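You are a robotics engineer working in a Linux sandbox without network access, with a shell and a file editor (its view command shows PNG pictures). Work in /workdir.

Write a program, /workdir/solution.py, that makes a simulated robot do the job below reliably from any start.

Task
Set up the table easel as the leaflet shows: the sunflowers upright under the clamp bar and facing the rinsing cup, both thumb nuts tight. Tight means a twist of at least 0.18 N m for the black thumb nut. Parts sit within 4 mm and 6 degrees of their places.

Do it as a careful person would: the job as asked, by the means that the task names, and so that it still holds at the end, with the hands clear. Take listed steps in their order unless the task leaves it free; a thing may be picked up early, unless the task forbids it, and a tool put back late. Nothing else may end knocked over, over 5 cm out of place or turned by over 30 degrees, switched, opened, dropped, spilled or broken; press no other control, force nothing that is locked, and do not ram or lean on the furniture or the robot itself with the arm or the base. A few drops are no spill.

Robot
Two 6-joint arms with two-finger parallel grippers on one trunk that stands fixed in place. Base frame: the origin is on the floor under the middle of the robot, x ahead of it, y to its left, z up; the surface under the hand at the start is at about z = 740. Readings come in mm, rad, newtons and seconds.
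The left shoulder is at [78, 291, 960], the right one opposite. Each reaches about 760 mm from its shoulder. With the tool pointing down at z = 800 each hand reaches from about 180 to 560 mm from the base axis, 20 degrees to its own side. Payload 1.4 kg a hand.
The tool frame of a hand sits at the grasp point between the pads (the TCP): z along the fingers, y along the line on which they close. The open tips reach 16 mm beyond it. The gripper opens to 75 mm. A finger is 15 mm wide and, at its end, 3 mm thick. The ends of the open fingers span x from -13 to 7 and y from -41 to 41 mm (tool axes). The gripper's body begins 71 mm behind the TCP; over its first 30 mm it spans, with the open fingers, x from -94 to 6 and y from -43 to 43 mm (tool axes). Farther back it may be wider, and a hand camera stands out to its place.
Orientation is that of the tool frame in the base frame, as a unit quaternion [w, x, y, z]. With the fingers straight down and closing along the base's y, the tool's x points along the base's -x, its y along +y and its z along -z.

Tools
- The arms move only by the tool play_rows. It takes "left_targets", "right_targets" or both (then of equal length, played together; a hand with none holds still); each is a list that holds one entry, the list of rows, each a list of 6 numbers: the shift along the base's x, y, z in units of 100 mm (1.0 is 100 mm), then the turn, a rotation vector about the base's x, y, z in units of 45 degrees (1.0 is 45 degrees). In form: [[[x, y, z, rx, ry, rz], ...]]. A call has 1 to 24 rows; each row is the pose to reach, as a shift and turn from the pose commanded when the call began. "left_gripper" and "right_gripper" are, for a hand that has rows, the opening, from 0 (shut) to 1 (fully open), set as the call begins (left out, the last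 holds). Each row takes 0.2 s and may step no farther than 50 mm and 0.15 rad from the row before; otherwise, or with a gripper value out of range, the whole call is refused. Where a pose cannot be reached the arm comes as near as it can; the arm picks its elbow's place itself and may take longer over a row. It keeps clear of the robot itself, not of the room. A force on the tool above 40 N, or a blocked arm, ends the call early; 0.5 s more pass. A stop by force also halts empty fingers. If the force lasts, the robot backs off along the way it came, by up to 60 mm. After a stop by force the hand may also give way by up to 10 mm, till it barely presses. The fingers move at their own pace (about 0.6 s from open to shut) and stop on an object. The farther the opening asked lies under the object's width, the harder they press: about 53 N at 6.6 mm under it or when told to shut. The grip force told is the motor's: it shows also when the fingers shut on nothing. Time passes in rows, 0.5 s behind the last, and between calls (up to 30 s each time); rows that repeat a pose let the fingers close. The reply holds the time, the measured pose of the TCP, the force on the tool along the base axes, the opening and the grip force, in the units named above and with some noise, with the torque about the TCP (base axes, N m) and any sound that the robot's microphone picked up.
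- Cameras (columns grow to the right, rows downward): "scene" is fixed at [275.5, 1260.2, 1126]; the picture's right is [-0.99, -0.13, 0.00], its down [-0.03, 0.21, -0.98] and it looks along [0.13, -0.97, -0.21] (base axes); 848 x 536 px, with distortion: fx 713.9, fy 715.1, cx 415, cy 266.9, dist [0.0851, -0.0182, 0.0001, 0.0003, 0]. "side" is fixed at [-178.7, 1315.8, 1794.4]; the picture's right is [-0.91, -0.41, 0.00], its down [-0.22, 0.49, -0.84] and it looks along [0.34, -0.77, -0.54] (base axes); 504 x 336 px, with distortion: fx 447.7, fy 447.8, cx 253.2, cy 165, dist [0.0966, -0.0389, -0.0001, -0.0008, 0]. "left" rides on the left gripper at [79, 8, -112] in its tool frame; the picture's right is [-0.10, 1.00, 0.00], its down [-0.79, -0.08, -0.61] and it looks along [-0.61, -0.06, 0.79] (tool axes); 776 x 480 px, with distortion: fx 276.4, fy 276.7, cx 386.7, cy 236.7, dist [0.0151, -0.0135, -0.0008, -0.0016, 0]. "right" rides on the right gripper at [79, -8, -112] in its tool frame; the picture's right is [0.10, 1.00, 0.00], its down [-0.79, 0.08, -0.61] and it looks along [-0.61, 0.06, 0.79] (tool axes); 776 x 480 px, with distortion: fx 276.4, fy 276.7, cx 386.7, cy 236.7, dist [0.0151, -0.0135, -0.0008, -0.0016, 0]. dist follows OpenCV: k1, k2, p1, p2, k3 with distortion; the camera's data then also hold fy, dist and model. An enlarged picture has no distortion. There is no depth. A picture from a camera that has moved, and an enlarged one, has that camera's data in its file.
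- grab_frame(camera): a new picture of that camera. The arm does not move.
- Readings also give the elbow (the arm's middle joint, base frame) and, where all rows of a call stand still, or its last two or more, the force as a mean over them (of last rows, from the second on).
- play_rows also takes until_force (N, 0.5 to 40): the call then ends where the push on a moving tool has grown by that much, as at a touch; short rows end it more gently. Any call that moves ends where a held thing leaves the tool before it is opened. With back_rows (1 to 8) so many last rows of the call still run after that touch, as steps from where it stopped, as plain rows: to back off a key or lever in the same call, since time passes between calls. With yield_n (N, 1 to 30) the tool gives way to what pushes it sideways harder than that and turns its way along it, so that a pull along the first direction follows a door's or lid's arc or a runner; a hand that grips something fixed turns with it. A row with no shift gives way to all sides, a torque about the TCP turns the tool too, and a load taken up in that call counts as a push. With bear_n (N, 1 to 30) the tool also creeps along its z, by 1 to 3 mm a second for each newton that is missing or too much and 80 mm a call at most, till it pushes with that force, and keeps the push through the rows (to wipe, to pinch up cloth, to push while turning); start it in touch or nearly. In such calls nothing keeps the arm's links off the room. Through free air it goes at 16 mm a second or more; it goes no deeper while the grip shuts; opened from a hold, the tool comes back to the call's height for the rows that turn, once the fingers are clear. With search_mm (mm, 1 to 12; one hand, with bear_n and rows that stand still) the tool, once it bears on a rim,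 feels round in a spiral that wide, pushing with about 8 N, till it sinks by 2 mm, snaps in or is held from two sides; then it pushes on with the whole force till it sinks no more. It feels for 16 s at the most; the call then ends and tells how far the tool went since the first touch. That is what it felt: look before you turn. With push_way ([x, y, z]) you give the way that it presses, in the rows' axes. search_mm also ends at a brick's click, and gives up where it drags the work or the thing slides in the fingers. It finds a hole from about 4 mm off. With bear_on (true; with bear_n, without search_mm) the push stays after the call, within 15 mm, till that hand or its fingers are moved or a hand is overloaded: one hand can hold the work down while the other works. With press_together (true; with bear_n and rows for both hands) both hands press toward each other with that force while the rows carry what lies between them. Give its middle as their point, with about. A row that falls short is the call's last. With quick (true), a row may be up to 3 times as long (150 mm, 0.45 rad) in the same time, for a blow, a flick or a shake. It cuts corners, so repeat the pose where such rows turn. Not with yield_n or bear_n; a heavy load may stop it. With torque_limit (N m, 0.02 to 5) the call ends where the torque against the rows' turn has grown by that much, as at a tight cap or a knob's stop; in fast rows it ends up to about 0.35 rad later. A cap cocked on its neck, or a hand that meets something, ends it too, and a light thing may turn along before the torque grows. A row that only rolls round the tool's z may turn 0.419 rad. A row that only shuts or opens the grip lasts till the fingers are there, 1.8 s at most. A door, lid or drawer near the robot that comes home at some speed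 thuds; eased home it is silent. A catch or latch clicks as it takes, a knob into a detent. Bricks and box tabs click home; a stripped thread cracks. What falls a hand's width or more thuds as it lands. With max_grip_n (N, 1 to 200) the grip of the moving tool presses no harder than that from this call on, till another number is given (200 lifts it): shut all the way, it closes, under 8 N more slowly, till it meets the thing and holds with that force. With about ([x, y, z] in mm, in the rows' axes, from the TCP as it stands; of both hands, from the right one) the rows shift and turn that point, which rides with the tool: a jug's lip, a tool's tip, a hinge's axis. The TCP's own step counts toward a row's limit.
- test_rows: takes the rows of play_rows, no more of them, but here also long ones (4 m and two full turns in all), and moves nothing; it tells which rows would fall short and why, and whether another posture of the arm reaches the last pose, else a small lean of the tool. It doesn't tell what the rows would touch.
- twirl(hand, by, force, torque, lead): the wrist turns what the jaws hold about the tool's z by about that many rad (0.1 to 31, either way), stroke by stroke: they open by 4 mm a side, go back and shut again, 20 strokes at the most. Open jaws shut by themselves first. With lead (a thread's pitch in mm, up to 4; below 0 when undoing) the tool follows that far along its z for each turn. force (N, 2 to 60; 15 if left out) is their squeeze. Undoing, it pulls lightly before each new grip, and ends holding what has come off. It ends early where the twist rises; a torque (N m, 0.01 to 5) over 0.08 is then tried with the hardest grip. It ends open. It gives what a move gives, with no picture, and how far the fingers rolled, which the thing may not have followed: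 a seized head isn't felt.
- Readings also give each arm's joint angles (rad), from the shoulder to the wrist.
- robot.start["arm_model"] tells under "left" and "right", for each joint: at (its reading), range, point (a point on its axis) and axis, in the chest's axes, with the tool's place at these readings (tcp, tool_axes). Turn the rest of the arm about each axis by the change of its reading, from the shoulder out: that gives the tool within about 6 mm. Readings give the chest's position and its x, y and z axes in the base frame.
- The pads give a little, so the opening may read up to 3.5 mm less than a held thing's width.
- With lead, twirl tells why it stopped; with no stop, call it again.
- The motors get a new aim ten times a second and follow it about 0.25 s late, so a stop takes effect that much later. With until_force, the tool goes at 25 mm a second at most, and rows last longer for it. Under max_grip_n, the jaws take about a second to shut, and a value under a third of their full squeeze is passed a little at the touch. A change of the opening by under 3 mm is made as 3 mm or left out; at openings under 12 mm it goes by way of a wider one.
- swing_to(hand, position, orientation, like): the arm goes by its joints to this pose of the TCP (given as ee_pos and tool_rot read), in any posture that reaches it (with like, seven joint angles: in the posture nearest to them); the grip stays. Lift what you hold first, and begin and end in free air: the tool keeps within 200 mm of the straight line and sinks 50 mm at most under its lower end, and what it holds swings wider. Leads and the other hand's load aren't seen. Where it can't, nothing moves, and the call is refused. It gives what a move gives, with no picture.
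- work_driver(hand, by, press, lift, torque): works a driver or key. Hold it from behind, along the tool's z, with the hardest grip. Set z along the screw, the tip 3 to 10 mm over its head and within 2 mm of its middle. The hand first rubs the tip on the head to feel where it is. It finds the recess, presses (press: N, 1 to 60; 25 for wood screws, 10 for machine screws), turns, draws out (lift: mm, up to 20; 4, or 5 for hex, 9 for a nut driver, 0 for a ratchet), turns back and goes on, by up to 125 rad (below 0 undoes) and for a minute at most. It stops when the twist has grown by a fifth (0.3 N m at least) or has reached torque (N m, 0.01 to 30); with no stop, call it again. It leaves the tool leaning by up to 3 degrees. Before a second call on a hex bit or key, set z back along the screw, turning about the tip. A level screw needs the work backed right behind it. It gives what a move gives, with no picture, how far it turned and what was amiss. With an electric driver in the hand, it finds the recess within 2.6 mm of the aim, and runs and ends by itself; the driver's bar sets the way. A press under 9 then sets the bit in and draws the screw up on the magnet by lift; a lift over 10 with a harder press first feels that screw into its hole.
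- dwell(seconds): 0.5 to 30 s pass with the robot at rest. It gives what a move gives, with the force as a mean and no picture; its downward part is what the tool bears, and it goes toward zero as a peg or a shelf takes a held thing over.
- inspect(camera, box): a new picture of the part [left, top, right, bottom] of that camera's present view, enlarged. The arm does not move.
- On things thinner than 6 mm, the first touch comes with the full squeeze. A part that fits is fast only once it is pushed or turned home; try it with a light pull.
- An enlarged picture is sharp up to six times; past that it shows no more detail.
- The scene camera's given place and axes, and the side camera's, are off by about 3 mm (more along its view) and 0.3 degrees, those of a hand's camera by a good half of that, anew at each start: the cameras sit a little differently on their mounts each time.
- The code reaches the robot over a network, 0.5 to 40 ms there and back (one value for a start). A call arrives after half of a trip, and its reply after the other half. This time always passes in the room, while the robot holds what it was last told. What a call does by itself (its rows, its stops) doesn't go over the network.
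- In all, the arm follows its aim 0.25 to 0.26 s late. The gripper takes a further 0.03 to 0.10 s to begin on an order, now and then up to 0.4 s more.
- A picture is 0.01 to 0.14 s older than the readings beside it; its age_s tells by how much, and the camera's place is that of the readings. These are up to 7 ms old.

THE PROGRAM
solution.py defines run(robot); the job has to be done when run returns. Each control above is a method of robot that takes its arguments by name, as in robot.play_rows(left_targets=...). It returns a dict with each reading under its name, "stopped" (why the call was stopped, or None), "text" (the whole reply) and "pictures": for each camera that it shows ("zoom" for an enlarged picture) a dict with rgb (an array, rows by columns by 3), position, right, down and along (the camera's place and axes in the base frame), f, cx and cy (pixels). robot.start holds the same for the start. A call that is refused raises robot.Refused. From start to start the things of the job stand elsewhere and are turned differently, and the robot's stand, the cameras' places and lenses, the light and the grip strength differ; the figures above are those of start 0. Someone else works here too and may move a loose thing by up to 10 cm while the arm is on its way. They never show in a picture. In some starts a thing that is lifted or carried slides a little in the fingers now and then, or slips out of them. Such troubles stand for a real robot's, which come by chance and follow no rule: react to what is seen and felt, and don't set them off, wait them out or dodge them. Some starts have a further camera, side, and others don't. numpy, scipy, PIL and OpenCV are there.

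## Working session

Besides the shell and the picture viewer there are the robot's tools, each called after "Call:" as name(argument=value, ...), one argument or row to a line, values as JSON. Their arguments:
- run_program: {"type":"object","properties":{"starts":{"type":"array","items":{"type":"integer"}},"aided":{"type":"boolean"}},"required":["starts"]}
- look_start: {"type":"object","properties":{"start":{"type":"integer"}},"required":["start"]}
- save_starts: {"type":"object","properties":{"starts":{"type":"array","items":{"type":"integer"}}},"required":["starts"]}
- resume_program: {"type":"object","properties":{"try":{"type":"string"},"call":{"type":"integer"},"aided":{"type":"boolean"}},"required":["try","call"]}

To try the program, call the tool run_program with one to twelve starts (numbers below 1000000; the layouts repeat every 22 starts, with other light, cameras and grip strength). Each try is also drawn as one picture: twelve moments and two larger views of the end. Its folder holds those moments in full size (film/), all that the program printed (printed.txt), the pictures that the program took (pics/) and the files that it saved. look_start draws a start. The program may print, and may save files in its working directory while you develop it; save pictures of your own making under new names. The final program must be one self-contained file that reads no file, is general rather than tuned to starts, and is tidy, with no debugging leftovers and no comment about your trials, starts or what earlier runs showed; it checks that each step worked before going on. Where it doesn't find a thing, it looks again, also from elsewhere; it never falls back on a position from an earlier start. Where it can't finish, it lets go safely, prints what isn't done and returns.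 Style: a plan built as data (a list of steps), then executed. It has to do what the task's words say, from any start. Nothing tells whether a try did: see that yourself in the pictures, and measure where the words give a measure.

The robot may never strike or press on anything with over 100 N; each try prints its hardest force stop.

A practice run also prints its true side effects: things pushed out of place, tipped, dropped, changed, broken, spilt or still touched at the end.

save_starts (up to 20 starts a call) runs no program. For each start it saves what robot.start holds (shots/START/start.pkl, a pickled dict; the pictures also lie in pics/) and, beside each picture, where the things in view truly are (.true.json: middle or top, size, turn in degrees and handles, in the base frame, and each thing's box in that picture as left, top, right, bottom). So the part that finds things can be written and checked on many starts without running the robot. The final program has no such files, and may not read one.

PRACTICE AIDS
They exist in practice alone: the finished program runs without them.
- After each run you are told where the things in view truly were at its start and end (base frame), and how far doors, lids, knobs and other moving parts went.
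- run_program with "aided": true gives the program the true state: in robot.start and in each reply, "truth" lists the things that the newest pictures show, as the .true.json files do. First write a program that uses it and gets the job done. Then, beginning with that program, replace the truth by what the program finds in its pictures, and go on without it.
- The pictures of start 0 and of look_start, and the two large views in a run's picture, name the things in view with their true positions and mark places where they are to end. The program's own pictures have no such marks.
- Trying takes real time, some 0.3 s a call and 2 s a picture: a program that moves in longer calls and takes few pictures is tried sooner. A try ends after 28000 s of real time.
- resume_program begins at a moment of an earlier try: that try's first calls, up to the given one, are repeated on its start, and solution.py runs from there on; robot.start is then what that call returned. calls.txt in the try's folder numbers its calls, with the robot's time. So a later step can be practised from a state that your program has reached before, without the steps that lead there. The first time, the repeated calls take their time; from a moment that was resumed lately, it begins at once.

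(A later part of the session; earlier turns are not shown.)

Call:
run_program(
  starts=[9,12,13,14,15,17,18,19,20,21,22,23],
)

```text
start 9: the program ran to its end; ended at 127 s after 125 calls; force stops 0; side effects: none; picture: runs/023_start9/film.png
truly, at the start (base frame, mm): easel foot middle [556.0, -105.0, 760.0], turned -6.0 degrees; easel upright middle [553.0, 29.0, 747.0], turned -90.0 degrees; easel upright middle [537.0, 90.0, 747.0], turned -91.0 degrees; easel ledge middle [366.0, -391.0, 753.0], turned 79.0 degrees; sunflower canvas middle [632.0, -372.0, 811.0], turned -102.0 degrees; dark clamp bar middle [502.0, -378.0, 749.0], turned -84.0 degrees; easel head bar middle [481.0, 146.0, 747.0], turned -7.0 degrees; rinsing cup middle [745.0, 146.0, 765.0], turned 38.0 degrees; black thumb nut middle [517.0, 256.0, 747.0], turned -117.0 degrees; black thumb nut middle [339.0, -174.0, 747.0], turned 122.0 degrees; black rim ring middle [420.0, 700.0, 748.0], turned -90.0 degrees; canvas block middle [632.0, -372.0, 749.0], turned -102.0 degrees
truly, at the end (base frame, mm): easel foot middle [556.0, -105.0, 760.0], turned -6.0 degrees; easel upright middle [534.0, 31.0, 751.0], turned 14.0 degrees; easel upright middle [500.0, -74.0, 874.0], turned -6.0 degrees; easel ledge middle [366.0, -391.0, 753.0], turned 79.0 degrees; sunflower canvas middle [632.0, -372.0, 811.0], turned -102.0 degrees; dark clamp bar middle [502.0, -378.0, 749.0], turned -84.0 degrees; easel head bar middle [481.0, 146.0, 747.0], turned -7.0 degrees; rinsing cup middle [745.0, 146.0, 765.0], turned 38.0 degrees; black thumb nut middle [517.0, 256.0, 747.0], turned -117.0 degrees; black thumb nut middle [339.0, -174.0, 747.0], turned 122.0 degrees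; black rim ring middle [420.0, 700.0, 748.0], turned -90.0 degrees; leaflet middle [836.0, -162.0, 873.0], turned -86.0 degrees; canvas block middle [632.0, -372.0, 749.0], turned -102.0 degrees
CRASH: ValueError: zero-size array to reduction operation maximum which has no identity | 3 setbacks ['put the second upright into the foot: the post slipped out of the fingers', 'cond upright into the foot: the right arm stopped: it fell short of its aim']

start 12: the program ran to its end; ended at 1204 s after 996 calls; force stops 0; side effects: none; picture: runs/023_start12/film.png
truly, at the start (base frame, mm): easel foot middle [510.0, -119.0, 760.0], turned -120.0 degrees; easel upright middle [494.0, 68.0, 747.0], turned -89.0 degrees; easel upright middle [483.0, 143.0, 747.0], turned -89.0 degrees; easel ledge middle [397.0, -421.0, 753.0], turned -80.0 degrees; sunflower canvas middle [637.0, -415.0, 811.0], turned -78.0 degrees; dark clamp bar middle [530.0, -393.0, 749.0], turned -89.0 degrees; easel head bar middle [519.0, 209.0, 747.0], turned 4.0 degrees; rinsing cup middle [675.0, 223.0, 765.0], turned -152.0 degrees; black thumb nut middle [467.0, 276.0, 747.0], turned -144.0 degrees; black thumb nut middle [373.0, 213.0, 747.0], turned -158.0 degrees; black rim ring middle [420.0, 750.0, 748.0], turned -90.0 degrees
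truly, at the end (base frame, mm): easel foot middle [445.0, -66.0, 760.0], turned 75.0 degrees; easel upright middle [437.0, -2.0, 874.0], turned -105.0 degrees; easel upright middle [406.0, -117.0, 874.0], turned -105.0 degrees; easel ledge middle [432.0, -62.0, 819.0], turned 75.0 degrees; sunflower canvas middle [443.0, -65.0, 883.0], turned 75.0 degrees; dark clamp bar middle [434.0, -63.0, 949.0], turned 75.0 degrees; easel head bar middle [422.0, -59.0, 987.0], turned 75.0 degrees; rinsing cup middle [493.0, -80.0, 771.0], turned -153.0 degrees; black thumb nut middle [438.0, -2.0, 1001.0], turned -101.0 degrees; black thumb nut middle [407.0, -117.0, 1001.0], turned -177.0 degrees; black rim ring middle [420.0, 750.0, 748.0], turned -90.0 degrees
done | 0 setbacks []

start 13: the program ran to its end; ended at 1067 s after 871 calls; force stops 0; side effects: none; picture: runs/023_start13/film.png
truly, at the start (base frame, mm): easel foot middle [440.0, -172.0, 760.0], turned -106.0 degrees; easel upright middle [416.0, 15.0, 747.0], turned -84.0 degrees; easel upright middle [448.0, 120.0, 747.0], turned -96.0 degrees; easel ledge middle [295.0, -470.0, 753.0], turned 83.0 degrees; sunflower canvas middle [505.0, -478.0, 811.0], turned -93.0 degrees; dark clamp bar middle [397.0, -436.0, 749.0], turned -76.0 degrees; easel head bar middle [491.0, 199.0, 747.0], turned -170.0 degrees; rinsing cup middle [609.0, 11.0, 765.0], turned 79.0 degrees; black thumb nut middle [362.0, 246.0, 747.0], turned -34.0 degrees; black thumb nut middle [257.0, 285.0, 747.0], turned -3.0 degrees; black rim ring middle [320.0, 700.0, 748.0], turned -90.0 degrees; canvas block middle [505.0, -478.0, 749.0], turned -93.0 degrees; leaflet middle [705.0, -290.0, 873.0],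 turned -90.0 degrees
truly, at the end (base frame, mm): easel foot middle [457.0, -221.0, 760.0], turned -31.0 degrees; easel upright middle [419.0, -169.0, 873.0], turned -31.0 degrees; easel upright middle [521.0, -231.0, 873.0], turned -31.0 degrees; easel ledge middle [464.0, -210.0, 819.0], turned -31.0 degrees; sunflower canvas middle [457.0, -218.0, 883.0], turned -31.0 degrees; dark clamp bar middle [463.0, -211.0, 949.0], turned -31.0 degrees; easel head bar middle [469.0, -201.0, 987.0], turned 148.0 degrees; rinsing cup middle [431.0, -265.0, 771.0], turned 94.0 degrees; black thumb nut middle [419.0, -170.0, 1001.0], turned -61.0 degrees; black thumb nut middle [520.0, -232.0, 1001.0], turned -117.0 degrees; black rim ring middle [320.0, 700.0, 748.0], turned -90.0 degrees; canvas block middle [503.0, -478.0, 749.0], turned -93.0 degrees
done | 1 setbacks ['stand the canvas in the ledge: the canvas does not go in']

start 14: the program ran to its end; ended at 1328 s after 1127 calls; force stops 0; side effects: none; picture: runs/023_start14/film.png
truly, at the start (base frame, mm): easel foot middle [405.0, -114.0, 760.0], turned 86.0 degrees; easel upright middle [412.0, 41.0, 747.0], turned -90.0 degrees; easel upright middle [436.0, 147.0, 747.0], turned -90.0 degrees; easel ledge middle [278.0, -404.0, 753.0], turned 81.0 degrees; sunflower canvas middle [608.0, -396.0, 811.0], turned -110.0 degrees; dark clamp bar middle [427.0, -415.0, 749.0], turned -110.0 degrees; easel head bar middle [454.0, 356.0, 747.0], turned 44.0 degrees; rinsing cup middle [314.0, 348.0, 765.0], turned -30.0 degrees; black thumb nut middle [547.0, 233.0, 747.0], turned 130.0 degrees; black thumb nut middle [566.0, -45.0, 747.0], turned -58.0 degrees; leaflet middle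 [719.0, -56.0, 873.0], turned -89.0 degrees
truly, at the end (base frame, mm): easel foot middle [404.0, 106.0, 760.0], turned 105.0 degrees; easel upright middle [365.0, 158.0, 874.0], turned -75.0 degrees; easel upright middle [396.0, 42.0, 874.0], turned -75.0 degrees; easel ledge middle [391.0, 103.0, 819.0], turned 105.0 degrees; sunflower canvas middle [402.0, 105.0, 883.0], turned 105.0 degrees; dark clamp bar middle [393.0, 103.0, 949.0], turned 105.0 degrees; easel head bar middle [381.0, 100.0, 987.0], turned -75.0 degrees; rinsing cup middle [453.0, 118.0, 771.0], turned -44.0 degrees; black thumb nut middle [366.0, 158.0, 1001.0], turned 142.0 degrees; black thumb nut middle [397.0, 43.0, 1001.0], turned 54.0 degrees; black rim ring middle [320.0, 750.0, 748.0], turned -90.0 degrees
done | 10 setbacks ['put the first upright into the foot: the post is not where it was expected', 'put the first upright into the foot: the post does not go all the way down']

start 15: the program ran to its end; ended at 1089 s after 889 calls; force stops 0; side effects: none; picture: runs/023_start15/film.png
truly, at the start (base frame, mm): easel foot middle [463.0, -251.0, 760.0], turned 175.0 degrees; easel upright middle [420.0, -111.0, 747.0], turned -89.0 degrees; easel upright middle [365.0, -60.0, 747.0], turned -90.0 degrees; easel ledge middle [336.0, -541.0, 753.0], turned 80.0 degrees; sunflower canvas middle [488.0, -584.0, 811.0], turned -54.0 degrees; dark clamp bar middle [254.0, -309.0, 749.0], turned 77.0 degrees; easel head bar middle [496.0, 98.0, 747.0], turned 74.0 degrees; rinsing cup middle [236.0, -152.0, 765.0], turned -89.0 degrees; black thumb nut middle [529.0, -63.0, 747.0], turned 13.0 degrees; black thumb nut middle [240.0, 158.0, 747.0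], turned -131.0 degrees; canvas block middle [488.0, -584.0, 749.0], turned -54.0 degrees
truly, at the end (base frame, mm): easel foot middle [423.0, -265.0, 760.0], turned 60.0 degrees; easel upright middle [432.0, -201.0, 874.0], turned -120.0 degrees; easel upright middle [372.0, -304.0, 874.0], turned -120.0 degrees; easel ledge middle [411.0, -258.0, 819.0], turned 60.0 degrees; sunflower canvas middle [422.0, -263.0, 883.0], turned 60.0 degrees; dark clamp bar middle [413.0, -259.0, 949.0], turned 60.0 degrees; easel head bar middle [403.0, -254.0, 987.0], turned 60.0 degrees; rinsing cup middle [466.0, -290.0, 771.0], turned 117.0 degrees; black thumb nut middle [433.0, -202.0, 1001.0], turned 25.0 degrees; black thumb nut middle [373.0, -305.0, 1001.0], turned 133.0 degrees; black rim ring middle [320.0, 550.0, 748.0], turned -90.0 degrees; canvas block middle [487.0, -583.0, 749.0], turned -54.0 degrees; slotted turntable middle [465.0, 675.0, 760.0], turned -90.0 degrees
done | 0 setbacks []

start 17: the program ran to its end; ended at 1119 s after 908 calls; force stops 0; side effects: none; picture: runs/023_start17/film.png
truly, at the start (base frame, mm): easel foot middle [492.0, -147.0, 760.0], turned -111.0 degrees; easel upright middle [438.0, 32.0, 747.0], turned -89.0 degrees; easel upright middle [472.0, 128.0, 747.0], turned -68.0 degrees; easel ledge middle [370.0, -417.0, 753.0], turned 52.0 degrees; sunflower canvas middle [531.0, -471.0, 811.0], turned -87.0 degrees; dark clamp bar middle [295.0, -214.0, 749.0], turned -101.0 degrees; easel head bar middle [367.0, 351.0, 747.0], turned 176.0 degrees; rinsing cup middle [642.0, 310.0, 765.0], turned -104.0 degrees; black thumb nut middle [488.0, 265.0, 747.0], turned -29.0 degrees; black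 thumb nut middle [330.0, -79.0, 747.0], turned -78.0 degrees; leaflet middle [737.0, -150.0, 873.0], turned -92.0 degrees
truly, at the end (base frame, mm): easel foot middle [470.0, -122.0, 760.0], turned -164.0 degrees; easel upright middle [419.0, -161.0, 874.0], turned -164.0 degrees; easel upright middle [534.0, -129.0, 874.0], turned -164.0 degrees; easel ledge middle [474.0, -135.0, 819.0], turned -164.0 degrees; sunflower canvas middle [471.0, -123.0, 883.0], turned -164.0 degrees; dark clamp bar middle [473.0, -133.0, 949.0], turned -164.0 degrees; easel head bar middle [476.0, -145.0, 987.0], turned 15.0 degrees; rinsing cup middle [457.0, -74.0, 771.0], turned -175.0 degrees; black thumb nut middle [419.0, -160.0, 1001.0], turned 121.0 degrees; black thumb nut middle [534.0, -128.0, 1001.0], turned -115.0 degrees; black rim ring middle [320.0, 700.0, 748.0], turned -90.0 degrees; canvas block middle [531.0, -471.0, 749.0], turned -86.0 degrees
done | 0 setbacks []

start 18: the program ran to its end; ended at 1077 s after 871 calls; force stops 0; side effects: none; picture: runs/023_start18/film.png
truly, at the start (base frame, mm): easel foot middle [551.0, -60.0, 760.0], turned -71.0 degrees; easel upright middle [404.0, 120.0, 747.0], turned -88.0 degrees; easel upright middle [479.0, 189.0, 747.0], turned -95.0 degrees; easel ledge middle [327.0, -175.0, 753.0], turned -73.0 degrees; sunflower canvas middle [575.0, -368.0, 811.0], turned -107.0 degrees; dark clamp bar middle [390.0, -473.0, 749.0], turned 138.0 degrees; easel head bar middle [616.0, 291.0, 747.0], turned 31.0 degrees; rinsing cup middle [465.0, 266.0, 765.0], turned -174.0 degrees; black thumb nut middle [295.0, 350.0, 747.0], turned 28.0 degrees; black thumb nut middle [386.0, 298.0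, 747.0], turned -177.0 degrees
truly, at the end (base frame, mm): easel foot middle [458.0, -46.0, 760.0], turned -88.0 degrees; easel upright middle [484.0, -105.0, 873.0], turned -88.0 degrees; easel upright middle [481.0, 14.0, 873.0], turned -88.0 degrees; easel ledge middle [472.0, -46.0, 819.0], turned -88.0 degrees; sunflower canvas middle [460.0, -45.0, 883.0], turned -88.0 degrees; dark clamp bar middle [471.0, -46.0, 949.0], turned -88.0 degrees; easel head bar middle [482.0, -45.0, 987.0], turned -88.0 degrees; rinsing cup middle [409.0, -48.0, 771.0], turned -177.0 degrees; black thumb nut middle [484.0, -105.0, 1001.0], turned -81.0 degrees; black thumb nut middle [481.0, 14.0, 1001.0], turned -147.0 degrees; black rim ring middle [370.0, 800.0, 748.0], turned -90.0 degrees
done | 3 setbacks ['nd the canvas in the ledge: the right arm stopped: it fell short of its aim', ' clamp bar onto the canvas: the right arm stopped: it fell short of its aim']

start 19: the program ran to its end; ended at 1143 s after 924 calls; force stops 0; side effects: none; picture: runs/023_start19/film.png
truly, at the start (base frame, mm): easel foot middle [429.0, -243.0, 760.0], turned 11.0 degrees; easel upright middle [447.0, -22.0, 747.0], turned -95.0 degrees; easel upright middle [485.0, 61.0, 747.0], turned -87.0 degrees; easel ledge middle [364.0, -522.0, 753.0], turned -85.0 degrees; sunflower canvas middle [649.0, -394.0, 811.0], turned -83.0 degrees; dark clamp bar middle [476.0, -449.0, 749.0], turned 87.0 degrees; easel head bar middle [610.0, -144.0, 747.0], turned -88.0 degrees; rinsing cup middle [646.0, 230.0, 765.0], turned -27.0 degrees; black thumb nut middle [347.0, 244.0, 747.0], turned 118.0 degrees; black thumb nut middle [373.0, 125.0, 747.0], turned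 0.0 degrees; canvas block middle [649.0, -394.0, 749.0], turned -83.0 degrees
truly, at the end (base frame, mm): easel foot middle [385.0, -71.0, 760.0], turned 92.0 degrees; easel upright middle [359.0, -12.0, 874.0], turned -88.0 degrees; easel upright middle [363.0, -131.0, 874.0], turned -88.0 degrees; easel ledge middle [371.0, -71.0, 819.0], turned 92.0 degrees; sunflower canvas middle [383.0, -69.0, 882.0], turned 92.0 degrees; dark clamp bar middle [374.0, -71.0, 948.0], turned 92.0 degrees; easel head bar middle [362.0, -72.0, 987.0], turned -87.0 degrees; rinsing cup middle [435.0, -69.0, 771.0], turned -130.0 degrees; black thumb nut middle [365.0, -131.0, 1001.0], turned 80.0 degrees; black thumb nut middle [360.0, -12.0, 1001.0], turned -12.0 degrees; black rim ring middle [420.0, 650.0, 748.0], turned -90.0 degrees
done | 3 setbacks ['set the rinsing cup in its recess: the left arm cannot reach so far', 'making ready again: the left arm cannot reach so far']

start 20: the program ran to its end; ended at 1202 s after 966 calls; force stops 0; side effects: none; picture: runs/023_start20/film.png
truly, at the start (base frame, mm): easel foot middle [401.0, -168.0, 760.0], turned -50.0 degrees; easel upright middle [382.0, 39.0, 747.0], turned -89.0 degrees; easel upright middle [429.0, 109.0, 747.0], turned -92.0 degrees; easel ledge middle [292.0, -480.0, 753.0], turned -87.0 degrees; sunflower canvas middle [462.0, -445.0, 811.0], turned -91.0 degrees; dark clamp bar middle [383.0, -426.0, 749.0], turned -89.0 degrees; easel head bar middle [322.0, 187.0, 747.0], turned -170.0 degrees; rinsing cup middle [389.0, 291.0, 765.0], turned 48.0 degrees; black thumb nut middle [568.0, 194.0, 747.0], turned -29.0 degrees; black thumb nut middle [692.0, 154.0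, 747.0], turned 110.0 degrees; canvas block middle [462.0, -445.0, 749.0], turned -91.0 degrees; leaflet middle [659.0, -275.0, 873.0], turned -87.0 degrees; black rim ring middle [320.0, 700.0, 748.0], turned -90.0 degrees
truly, at the end (base frame, mm): easel foot middle [401.0, -168.0, 760.0], turned -50.0 degrees; easel upright middle [458.0, -197.0, 873.0], turned -50.0 degrees; easel upright middle [382.0, -106.0, 873.0], turned -49.0 degrees; easel ledge middle [412.0, -159.0, 819.0], turned -50.0 degrees; sunflower canvas middle [403.0, -166.0, 883.0], turned -50.0 degrees; dark clamp bar middle [410.0, -160.0, 949.0], turned -50.0 degrees; easel head bar middle [419.0, -152.0, 987.0], turned 130.0 degrees; rinsing cup middle [363.0, -199.0, 771.0], turned 48.0 degrees; black thumb nut middle [381.0, -107.0, 1001.0], turned -9.0 degrees; black thumb nut middle [458.0, -198.0, 1001.0], turned -24.0 degrees; black rim ring middle [320.0, 700.0, 748.0], turned -90.0 degrees; canvas block middle [460.0, -445.0, 749.0], turned -92.0 degrees
done | 3 setbacks ['put the first upright into the foot: the post is not where it was expected', 't the first upright into the foot: the fingers did not get hold of the post']

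start 21: the program ran to its end; ended at 181 s after 109 calls; force stops 0; side effects: none; picture: runs/023_start21/film.png
truly, at the start (base frame, mm): easel foot middle [483.0, -152.0, 760.0], turned 118.0 degrees; easel upright middle [517.0, 23.0, 747.0], turned -88.0 degrees; easel upright middle [449.0, 85.0, 747.0], turned -90.0 degrees; easel ledge middle [304.0, -456.0, 753.0], turned -87.0 degrees; sunflower canvas middle [571.0, -423.0, 811.0], turned -130.0 degrees; dark clamp bar middle [424.0, -426.0, 749.0], turned -82.0 degrees; easel head bar middle [517.0, 186.0, 747.0], turned -177.0 degrees; rinsing cup middle [655.0, 281.0, 765.0], turned 35.0 degrees; black thumb nut middle [342.0, 299.0, 747.0], turned -44.0 degrees; black thumb nut middle [587.0, 136.0, 747.0], turned 63.0 degrees; black rim ring middle [370.0, 700.0, 748.0], turned -90.0 degrees; canvas block middle [571.0, -423.0, 749.0], turned -130.0 degrees
truly, at the end (base frame, mm): easel foot middle [478.0, -196.0, 760.0], turned 180.0 degrees; easel upright middle [310.0, -185.0, 751.0], turned 106.0 degrees; easel upright middle [449.0, 85.0, 747.0], turned -90.0 degrees; easel ledge middle [304.0, -456.0, 753.0], turned -87.0 degrees; sunflower canvas middle [571.0, -423.0, 811.0], turned -130.0 degrees; dark clamp bar middle [424.0, -426.0, 749.0], turned -82.0 degrees; easel head bar middle [517.0, 186.0, 747.0], turned -177.0 degrees; rinsing cup middle [655.0, 281.0, 765.0], turned 35.0 degrees; black thumb nut middle [342.0, 299.0, 747.0], turned -44.0 degrees; black thumb nut middle [587.0, 136.0, 747.0], turned 63.0 degrees; canvas block middle [571.0, -423.0, 749.0], turned -130.0 degrees; leaflet middle [791.0, -135.0, 873.0], turned -89.0 degrees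; black rim ring middle [370.0, 700.0, 748.0], turned -90.0 degrees
GAVE UP: put the first upright into the foot | 6 setbacks ['put the first upright into the foot: the post is not where it was expected', 'the first upright into the foot: found no way to take the post to its place']

start 22: the program ran to its end; ended at 1099 s after 878 calls; force stops 0; side effects: none; picture: runs/023_start22/film.png
truly, at the start (base frame, mm): easel foot middle [542.0, -96.0, 760.0], turned -98.0 degrees; easel upright middle [417.0, 58.0, 747.0], turned -92.0 degrees; easel upright middle [513.0, 146.0, 747.0], turned -99.0 degrees; easel ledge middle [311.0, -426.0, 753.0], turned 90.0 degrees; sunflower canvas middle [433.0, -385.0, 811.0], turned -106.0 degrees; dark clamp bar middle [351.0, -131.0, 749.0], turned -60.0 degrees; easel head bar middle [441.0, 364.0, 747.0], turned 48.0 degrees; rinsing cup middle [423.0, 242.0, 765.0], turned -160.0 degrees; black thumb nut middle [305.0, 150.0, 747.0], turned -152.0 degrees; black thumb nut middle [296.0, 233.0, 747.0], turned 144.0 degrees; canvas block middle [433.0, -385.0, 749.0], turned -106.0 degrees
truly, at the end (base frame, mm): easel foot middle [414.0, 33.0, 760.0], turned -60.0 degrees; easel upright middle [465.0, -7.0, 873.0], turned -60.0 degrees; easel upright middle [406.0, 97.0, 873.0], turned -60.0 degrees; easel ledge middle [426.0, 40.0, 819.0], turned -60.0 degrees; sunflower canvas middle [417.0, 33.0, 883.0], turned -60.0 degrees; dark clamp bar middle [425.0, 39.0, 949.0], turned -60.0 degrees; easel head bar middle [434.0, 45.0, 987.0], turned -60.0 degrees; rinsing cup middle [370.0, 9.0, 771.0], turned -132.0 degrees; black thumb nut middle [465.0, -7.0, 1001.0], turned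 -101.0 degrees; black thumb nut middle [406.0, 96.0, 1001.0], turned 72.0 degrees; canvas block middle [441.0, -371.0, 749.0], turned -101.0 degrees; black rim ring middle [370.0, 750.0, 748.0], turned -90.0 degrees
done | 1 setbacks ['slide the ledge down the uprights: the ledge is not where it was expected']

start 23: the program ran to its end; ended at 118 s after 111 calls; force stops 0; side effects: none; picture: runs/023_start23/film.png
truly, at the start (base frame, mm): easel foot middle [450.0, -96.0, 760.0], turned 176.0 degrees; easel upright middle [411.0, 91.0, 747.0], turned -73.0 degrees; easel upright middle [411.0, 197.0, 747.0], turned -87.0 degrees; easel ledge middle [688.0, -363.0, 753.0], turned -62.0 degrees; sunflower canvas middle [538.0, -328.0, 811.0], turned -93.0 degrees; dark clamp bar middle [421.0, -351.0, 749.0], turned -119.0 degrees; easel head bar middle [527.0, 380.0, 747.0], turned -60.0 degrees; rinsing cup middle [598.0, 200.0, 765.0], turned 103.0 degrees; black thumb nut middle [317.0, 276.0, 747.0], turned 73.0 degrees; black thumb nut middle [639.0, -1.0, 747.0], turned -106.0 degrees; canvas block middle [538.0, -328.0, 749.0], turned -93.0 degrees
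truly, at the end (base frame, mm): easel foot middle [450.0, -96.0, 760.0], turned 176.0 degrees; easel upright middle [508.0, -125.0, 874.0], turned 176.0 degrees; easel upright middle [388.0, -117.0, 874.0], turned 176.0 degrees; easel ledge middle [688.0, -363.0, 753.0], turned -62.0 degrees; sunflower canvas middle [538.0, -328.0, 811.0], turned -93.0 degrees; dark clamp bar middle [421.0, -351.0, 749.0], turned -119.0 degrees; easel head bar middle [527.0, 380.0, 747.0], turned -60.0 degrees; rinsing cup middle [598.0, 200.0, 765.0], turned 103.0 degrees; black thumb nut middle [317.0, 276.0, 747.0], turned 73.0 degrees; black thumb nut middle [639.0, -1.0, 747.0], turned -106.0 degrees; canvas block middle [538.0, -328.0, 749.0], turned -93.0 degrees; leaflet middle [813.0, -21.0, 873.0], turned -91.0 degrees
GAVE UP: slide the ledge down the uprights | 6 setbacks ['de the ledge down the uprights: found no way to take the ledge to its place', 'de the ledge down the uprights: found no way to take the ledge to its place']
```

```bash
cd /workdir; for s in 12 13 14 15 17 18 19 20 22; do echo "== $s"; grep -E "^(put|slide|stand|tighten|set|find|take|making).*: |SOUND" runs/023_start$s/log.txt | cut -c1-140; done; awk '/first thumb nut/{f=1} f' runs/023_start12/log.txt | grep -E "TAKE|TURN|tighten|start|stopped|SEATED" | cut -c1-190 | head -90
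```

```text
== 12
== 13
stand the canvas in the ledge: the canvas does not go in
== 14
put the first upright into the foot: the post is not where it was expected
put the first upright into the foot: the post does not go all the way down
put the first upright into the foot: the post does not go in
put the first upright into the foot: the post does not go in
put the first upright into the foot: the post does not go in
put the second upright into the foot: the post does not go in
tighten the first thumb nut: found no way to take the nut to its place
tighten the first thumb nut: found no way to take the nut to its place
tighten the first thumb nut: found no way to take the nut to its place
tighten the first thumb nut: found no way to take the nut to its place
== 15
== 17
== 18
stand the canvas in the ledge: the right arm stopped: it fell short of its aim
slide the clamp bar onto the canvas: the right arm stopped: it fell short of its aim
put the head bar on the studs: the head is not where it was expected
== 19
set the rinsing cup in its recess: the left arm cannot reach so far
making ready again: the left arm cannot reach so far
making ready again: the left arm cannot reach so far
== 20
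put the first upright into the foot: the post is not where it was expected
put the first upright into the foot: the fingers did not get hold of the post
put the first upright into the foot: the fingers did not get hold of the post
== 22
slide the ledge down the uprights: the ledge is not where it was expected
===== [436 456s 1595r] tighten the first thumb nut
[457 481s 1675r] start right
     TURN 60 got 59.7 d [ 0.97 -0.92  0.36] tilt 0.4 F [-3.2 -2.6  1.6] M [0.07 0.02 0.16] tw 0.16 w 26.6 
[480 495s 1758r] tighten nut1
[487 502s 1785r] TAKE h 6.03 seen 6.0 w 26.9 foot [419.46 -54.39] 74.9 q [15.  9. 93. 53. 40. 51.]
     TURN 90 got 89.9 d [ 1.54  0.62 -3.16] tilt 0.1 F [-4.2 -5.3  0.6] M [0.22 0.03 0.14] tw 0.19 w 26.9 
[495 514s 1836r] TAKE h 5.78 seen 5.8 w 26.8 foot [419.54 -54.61] 74.8 q [15.  8. 93. 54. 40. 51.]
     TURN 90 got 89.5 d [ 0.96  0.69 -0.66] tilt 0.6 F [-4.  -3.3 -0.1] M [ 0.13 -0.05  0.13] tw 0.16 w 26.6 
[502 525s 1888r] TAKE h 5.53 seen 5.6 w 26.6 foot [419.5  -54.55] 74.8 q [15.  9. 93. 54. 40. 52.]
     TURN 90 got 89.8 d [ 0.94 -0.39  0.84] tilt 0.5 F [-3.7 -3.9  0.1] M [ 0.03 -0.01  0.11] tw 0.14 w 26.6 
[509 537s 1939r] TAKE h 5.29 seen 5.4 w 26.6 foot [419.42 -54.77] 74.9 q [14.  9. 93. 54. 40. 52.]
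     TURN 90 got 89.7 d [ 1.99  0.15 -0.36] tilt 0.2 F [-2.6 -2.8  0.5] M [ 0.11 -0.03  0.11] tw 0.13 w 26.6 
[516 548s 1988r] TAKE h 5.04 seen 5.2 w 26.6 foot [419.38 -54.76] 74.9 q [14.  9. 93. 54. 40. 52.]
     TURN 90 got 89.6 d [ 1.98  0.49 -0.4 ] tilt 0.1 F [-3.6 -3.5 -1.4] M [ 0.13 -0.04  0.08] tw 0.11 w 26.5 
[523 560s 2042r] TAKE h 4.79 seen 5.0 w 26.5 foot [419.47 -54.77] 74.9 q [15.  9. 93. 53. 40. 52.]
     TURN 90 got 89.4 d [ 1.1  -0.66 -0.49] tilt 0.3 F [-3.  -2.9  0.2] M [0.02 0.   0.1 ] tw 0.12 w 26.5 
[530 572s 2090r] TAKE h 4.54 seen 4.7 w 26.5 foot [419.4  -54.73] 74.9 q [14.  9. 93. 54. 40. 52.]
     TURN 90 got 89.6 d [ 1.54 -1.16 -0.2 ] tilt 0.5 F [-3.8 -3.7 -0.2] M [ 0.01 -0.09  0.12] tw 0.15 w 26.5 
[537 582s 2135r] TAKE h 4.29 seen 4.5 w 26.5 foot [419.38 -54.69] 74.9 q [14.  9. 93. 53. 40. 52.]
     TURN 90 got 89.6 d [ 0.49 -0.03 -1.46] tilt 0.1 F [-5.5 -4.  -0.5] M [ 0.11 -0.06  0.07] tw 0.10 w 26.5 
[545 595s 2189r] TAKE h 4.04 seen 4.2 w 26.5 foot [419.34 -54.79] 74.9 q [14.  8. 94. 53. 40. 51.]
     TURN 90 got 89.2 d [3.04 1.17 0.11] tilt 0.3 F [-0.3  1.   1.3] M [ 0.1  -0.01  0.11] tw 0.11 w 26.5 
[551 607s 2239r] TAKE h 3.79 seen 3.9 w 26.5 foot [419.41 -54.55] 74.8 q [15.  9. 93. 53. 40. 52.]
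     TURN 90 got 89.4 d [ 1.97 -0.28 -0.06] tilt 0.3 F [-2.7 -3.4 -0.1] M [ 0.06 -0.01  0.12] tw 0.15 w 26.5 
[558 619s 2287r] TAKE h 3.54 seen 3.8 w 26.5 foot [419.41 -54.78] 74.9 q [14.  9. 93. 54. 40. 52.]
     TURN 90 got 89.2 d [2.31 0.65 0.94] tilt 0.4 F [-4.3 -4.9 -0.8] M [0.03 0.02 0.16] tw 0.21 w 26.5 
[565 630s 2331r] TAKE h 3.30 seen 3.6 w 26.5 foot [419.43 -54.9 ] 74.9 q [14.  8. 93. 53. 41. 52.]
     TURN 90 got 88.8 d [ 1.45 -0.61  2.65] tilt 0.5 F [-4.8 -2.8  0.8] M [ 0.03 -0.02  0.08] tw 0.11 w 26.5 
[572 642s 2376r] TAKE h 3.05 seen 3.2 w 26.5 foot [419.3  -54.87] 74.8 q [14.  8. 94. 53. 41. 52.]
     TURN 90 got 89.1 d [ 1.24  0.21 -0.13] tilt 0.2 F [-3.9 -3.  -0.7] M [0.07 0.   0.09] tw 0.12 w 26.5 
[579 653s 2423r] TAKE h 2.80 seen 3.0 w 26.5 foot [419.31 -54.79] 74.8 q [14.  8. 94. 52. 41. 52.]
     TURN 90 got 89.2 d [ 0.7   0.09 -1.08] tilt 0.2 F [-3.9 -4.5  0.8] M [ 0.05 -0.14  0.1 ] tw 0.13 w 26.5 
[586 665s 2473r] TAKE h 2.55 seen 2.7 w 26.6 foot [419.19 -54.92] 74.9 q [14.  8. 95. 52. 41. 52.]
     TURN 90 got 89.0 d [ 1.2   0.66 -1.38] tilt 0.4 F [-3.8 -4.3 -0.1] M [ 0.05 -0.02  0.15] tw 0.19 w 26.5 
[592 676s 2519r] TAKE h 2.31 seen 2.5 w 26.5 foot [419.07 -54.79] 74.8 q [14.  8. 94. 52. 41. 52.]
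     TURN 90 got 89.1 d [ 0.88 -1.08  0.41] tilt 0.3 F [-5.5 -4.3 -0.1] M [ 0.07 -0.01  0.07] tw 0.10 w 26.5 
[599 689s 2567r] TAKE h 2.06 seen 2.2 w 26.6 foot [419.18 -54.75] 74.8 q [14.  8. 95. 53. 41. 52.]
     TURN 90 got 88.9 d [ 1.95  1.95 -0.62] tilt 0.4 F [-4.  -3.2 -0.6] M [ 0.04 -0.05  0.15] tw 0.19 w 26.6 
[606 700s 2610r] TAKE h 1.81 seen 2.1 w 26.6 foot [419.1 -54.8] 74.9 q [13.  8. 95. 52. 42. 52.]
     TURN 90 got 88.9 d [ 1.93  1.19 -0.79] tilt 0.1 F [-2.9 -3.4  0.4] M [0.02 0.   0.08] tw 0.11 w 26.6 
[613 712s 2663r] TAKE h 1.57 seen 1.8 w 26.6 foot [419.22 -54.79] 74.9 q [13.  9. 94. 53. 42. 53.]
     TURN 90 got 88.8 d [ 2.82  2.22 -0.64] tilt 0.3 F [-4.3 -4.2 -0.3] M [ 0.04 -0.05  0.16] tw 0.21 w 26.6 
[620 724s 2724r] TAKE h 1.32 seen 1.5 w 26.6 foot [419.05 -54.88] 74.8 q [13.  8. 95. 52. 42. 52.]
     TURN 90 got 89.0 d [ 2.8   2.52 -1.02] tilt 0.1 F [-4.6 -3.2 -0.1] M [ 0.06 -0.02  0.17] tw 0.22 w 26.6 
[627 735s 2777r] TAKE h 1.07 seen 1.4 w 26.6 foot [419.08 -55.  ] 74.9 q [14.  8. 95. 52. 41. 52.]
     TURN 90 got 88.6 d [ 1.66  1.42 -0.66] tilt 0.1 F [-3.5 -3.  -0.2] M [-0.02  0.02  0.12] tw 0.15 w 26.6 
[633 746s 2829r] TAKE h 0.83 seen 1.1 w 26.6 foot [419.29 -54.94] 74.9 q [13.  8. 95. 52. 42. 52.]
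     TURN 90 got 89.2 d [ 3.1   2.59 -0.71] tilt 0.4 F [-4.9 -4.9  0.3] M [ 0.09 -0.04  0.16] tw 0.22 w 26.6 
[640 756s 2894r] TAKE h 0.58 seen 0.9 w 26.3 foot [419.15 -54.9 ] 74.9 q [13.  8. 95. 52. 42. 52.]
     TURN 6 got 5.0 d [ 2.42 -2.03  1.66] tilt 1.2 F [ 0.9 -1.6  8.6] M [-0.02 -0.08  0.16] tw 0.16 w 26.3 
     TURN 12 got 10.9 d [ 3.   -1.52  1.61] tilt 1.4 F [ 2.8 -2.4  9.2] M [ 0.04 -0.05  0.14] tw 0.15 w 26.3 
     TURN 18 got 16.7 d [ 4.38 -3.31  1.31] tilt 1.4 F [ 1.1 -2.9 12.3] M [-0.09 -0.14  0.19] tw 0.19 w 26.2 
     TURN 24 got 22.1 d [ 4.45 -1.56  1.44] tilt 1.5 F [3.8 0.6 8.7] M [ 0.   -0.19  0.13] tw 0.14 w 26.2 
     TURN 30 got 28.3 d [ 4.83 -2.54  1.52] tilt 1.4 F [ 1.5 -1.5 12.1] M [-0.16 -0.17  0.16] tw 0.16 w 26.2 
     TURN 36 got 34.0 d [ 5.07 -3.    1.49] tilt 1.2 F [-1.5 -1.6 11.2] M [-0.15 -0.24  0.16] tw 0.16 w 26.2 
     TURN 42 got 40.1 d [ 4.77 -2.98  1.47] tilt 1.6 F [-0.8 -1.1 11.1] M [-0.2  -0.15  0.19] tw 0.19 w 26.2 
     TURN 48 got 46.2 d [ 4.49 -3.4   1.38] tilt 1.4 F [-3.4 -1.4  9.1] M [-0.23 -0.31  0.16] tw 0.16 w 26.2 
     TURN 54 got 52.0 d [ 4.87 -2.86  1.32] tilt 1.7 F [-3.3 -1.5  9.5] M [-0.18 -0.23  0.13] tw 0.14 w 26.2 
     TURN 60 got 58.3 d [ 4.2  -2.52  1.76] tilt 1.9 F [-6.1 -2.9  7.2] M [-0.11 -0.12  0.14] tw 0.16 w 26.2 
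     TURN 66 got 64.7 d [ 4.29 -2.15  1.71] tilt 1.7 F [-5.7 -3.9  7. ] M [-0.12 -0.27  0.17] tw 0.20 w 26.2 
     TURN 72 got 70.4 d [ 2.95 -2.72  1.77] tilt 1.6 F [-4.1 -1.   9. ] M [-0.2  -0.16  0.12] tw 0.13 w 26.2 
     TURN 78 got 76.9 d [ 3.66 -1.81  1.88] tilt 1.1 F [-4.3 -1.6  7.4] M [-0.09 -0.19  0.11] tw 0.13 w 26.2 
     TURN 84 got 82.6 d [ 3.55 -1.29  1.93] tilt 1.3 F [-4.1 -3.   7.1] M [-0.1  -0.14  0.14] tw 0.17 w 26.2 
     TURN 90 got 89.1 d [ 3.92 -0.95  1.64] tilt 1.1 F [-2.8  0.4  9.2] M [-0.1  -0.13  0.06] tw 0.07 w 26.2 
     TURN 90 got 89.1 d [ 3.8  -0.89  1.28] tilt 1.1 F [-2.9  1.3  9.8] M [-0.17 -0.09  0.04] tw 0.05 w 26.2 
[665 776s 3037r] TAKE h 0.33 seen 0.5 w 26.4 foot [419.68 -54.92] 75.0 q [15.  8. 95. 52. 41. 52.]
     TURN 6 got 5.6 d [ 1.41 -0.38  0.93] tilt 0.4 F [ 3.4 -1.1  9.7] M [-0.01  0.09  0.14] tw 0.16 w 26.3 
     TURN 12 got 11.4 d [ 1.74 -0.61  1.29] tilt 1.1 F [ 3.7 -1.1  9. ] M [0.   0.   0.11] tw 0.13 w 26.3 
     TURN 18 got 17.4 d [ 2.9  -1.53  1.08] tilt 0.8 F [ 0.5 -3.2 10.6] M [ 0.01 -0.02  0.15] tw 0.16 w 26.3 
     TURN 24 got 23.0 d [ 2.72 -1.14  1.28] tilt 0.7 F [ 2.7 -2.4 11.4] M [0.07 0.03 0.23] tw 0.24 w 26.3 
     TURN 30 got 28.9 d [ 2.77 -1.38  1.1 ] tilt 0.6 F [-1.  -2.3 11. ] M [ 0.13 -0.13  0.19] tw 0.19 w 26.3 
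     TURN 36 got 35.1 d [ 2.73 -0.7   1.12] tilt 0.9 F [-3.5 -4.6 10.1] M [ 0.13 -0.04  0.25] tw 0.26 w 26.3 
     TURN 38 got 36.7 d [ 2.8  -1.21  1.16] tilt 0.7 F [-1.7 -2.5 10.7] M [ 0.1  -0.06  0.19] tw 0.19 w 26.3 
     TURN 44 got 43.1 d [ 2.95 -1.32  1.23] tilt 0.7 F [-1.1 -3.5 11.3] M [ 0.17 -0.07  0.3 ] tw 0.31 w 26.2 
     TURN 46 got 44.5 d [ 2.55 -1.    1.23] tilt 0.7 F [-3.1 -2.8  9.6] M [ 0.06 -0.14  0.28] tw 0.29 w 26.2 
     TURN 48 got 46.5 d [ 2.71 -1.04  1.3 ] tilt 0.8 F [-2.7 -3.  10. ] M [ 0.03 -0.07  0.3 ] tw 0.31 w 26.2 
     TURN 50 got 48.7 d [ 2.8  -0.81  1.28] tilt 0.8 F [-1.6 -3.4 10.1] M [ 0.09 -0.09  0.34] tw 0.35 w 26.2 
     TURN 52 got 50.5 d [ 2.93 -0.63  1.4 ] tilt 0.9 F [-2.1 -2.9  9.9] M [ 0.11 -0.09  0.32] tw 0.33 w 26.2 
     TURN 54 got 52.5 d [ 3.14 -0.46  1.55] tilt 1.0 F [-2.1 -2.9 10.4] M [ 0.16 -0.12  0.38] tw 0.39 w 26.2 
     TURN 56 got 54.3 d [ 3.1  -0.06  1.58] tilt 1.2 F [-1.9 -4.   9.4] M [ 0.22 -0.1   0.43] tw 0.45 w 26.2 
     TURN 58 got 56.4 d [ 3.05 -0.29  1.96] tilt 1.2 F [-4.1 -4.3  7.5] M [ 0.16 -0.1   0.43] tw 0.46 w 26.2 
     TURN 60 got 58.1 d [3.1  0.34 1.9 ] tilt 1.4 F [-3.6 -3.7  7.9] M [ 0.15 -0.12  0.43] tw 0.46 w 26.2 
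     TURN 62 got 59.7 d [ 2.81 -0.26  1.89] tilt 1.4 F [-4.4 -3.7  7.9] M [ 0.1  -0.06  0.45] tw 0.47 w 26.2 
     TURN 64 got 61.8 d [ 2.77 -0.53  2.06] tilt 1.3 F [-3.5 -4.3  8.2] M [ 0.11 -0.17  0.45] tw 0.48 w 26.2 
   SEATED nut1 [0.25 0.54] [-60.58  -1.22 253.79] rot [ 0.72  0.16 -0.2 ] sd [0.44 0.3  0.1 ] [0.27 0.3  0.9 ]
===== [690 792s 3181r] tighten the second thumb nut
[710 823s 3297r] start left
     TURN 60 got 59.6 d [-1.23 -0.45  0.81] tilt 0.5 F [-7.1  2.8 -0.8] M [0.03 0.01 0.13] tw 0.16 w 26.5 
[733 837s 3388r] tighten nut2
[741 847s 3418r] TAKE h 6.03 seen 6.4 w 26.9 foot [420.22 -54.39] 74.2 q [-51.  27.  70.  53.  44.  54.]
```

```bash
cd /workdir; wc -l src/*.py; ls runs | tail -20; cat b.sh; cat build.py
```

```text
   160 src/a_geom.py
   205 src/b_shapes.py
   183 src/c_view.py
   278 src/d_world.py
   128 src/e_space.py
   147 src/f_rig.py
    77 src/g_grasps.py
   298 src/h_plan.py
    99 src/h_site.py
   150 src/i_sight.py
   238 src/i_tfind.py
   388 src/j_hands.py
    99 src/k_nuts.py
   184 src/l_job.py
  2634 total
020_start2
020_start3
020_start4
020_start5
020_start6
020_start7
020_start8
021_start0
023_start12
023_start13
023_start14
023_start15
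023_start17
023_start18
023_start19
023_start20
023_start21
023_start22
023_start23
023_start9
#!/bin/bash
cd /workdir; python3 build.py ${1:-6000} src/*.py exp/aid.py exp/dev.py exp/log.py exp/y2.py
import sys, glob
def build(parts, limit, out='/workdir/solution.py'):
    txt=''
    for p in parts:
        txt+=open(p).read().rstrip('\n')+'\n\n\n'
    if limit: txt+=f'LIMIT_S = {limit}\n'+open('/workdir/exp/watchdog.py').read()
    open(out,'w').write(txt.rstrip('\n')+'\n')
    compile(txt,out,'exec')
if __name__=='__main__':
    build(sys.argv[2:], int(sys.argv[1]))
```

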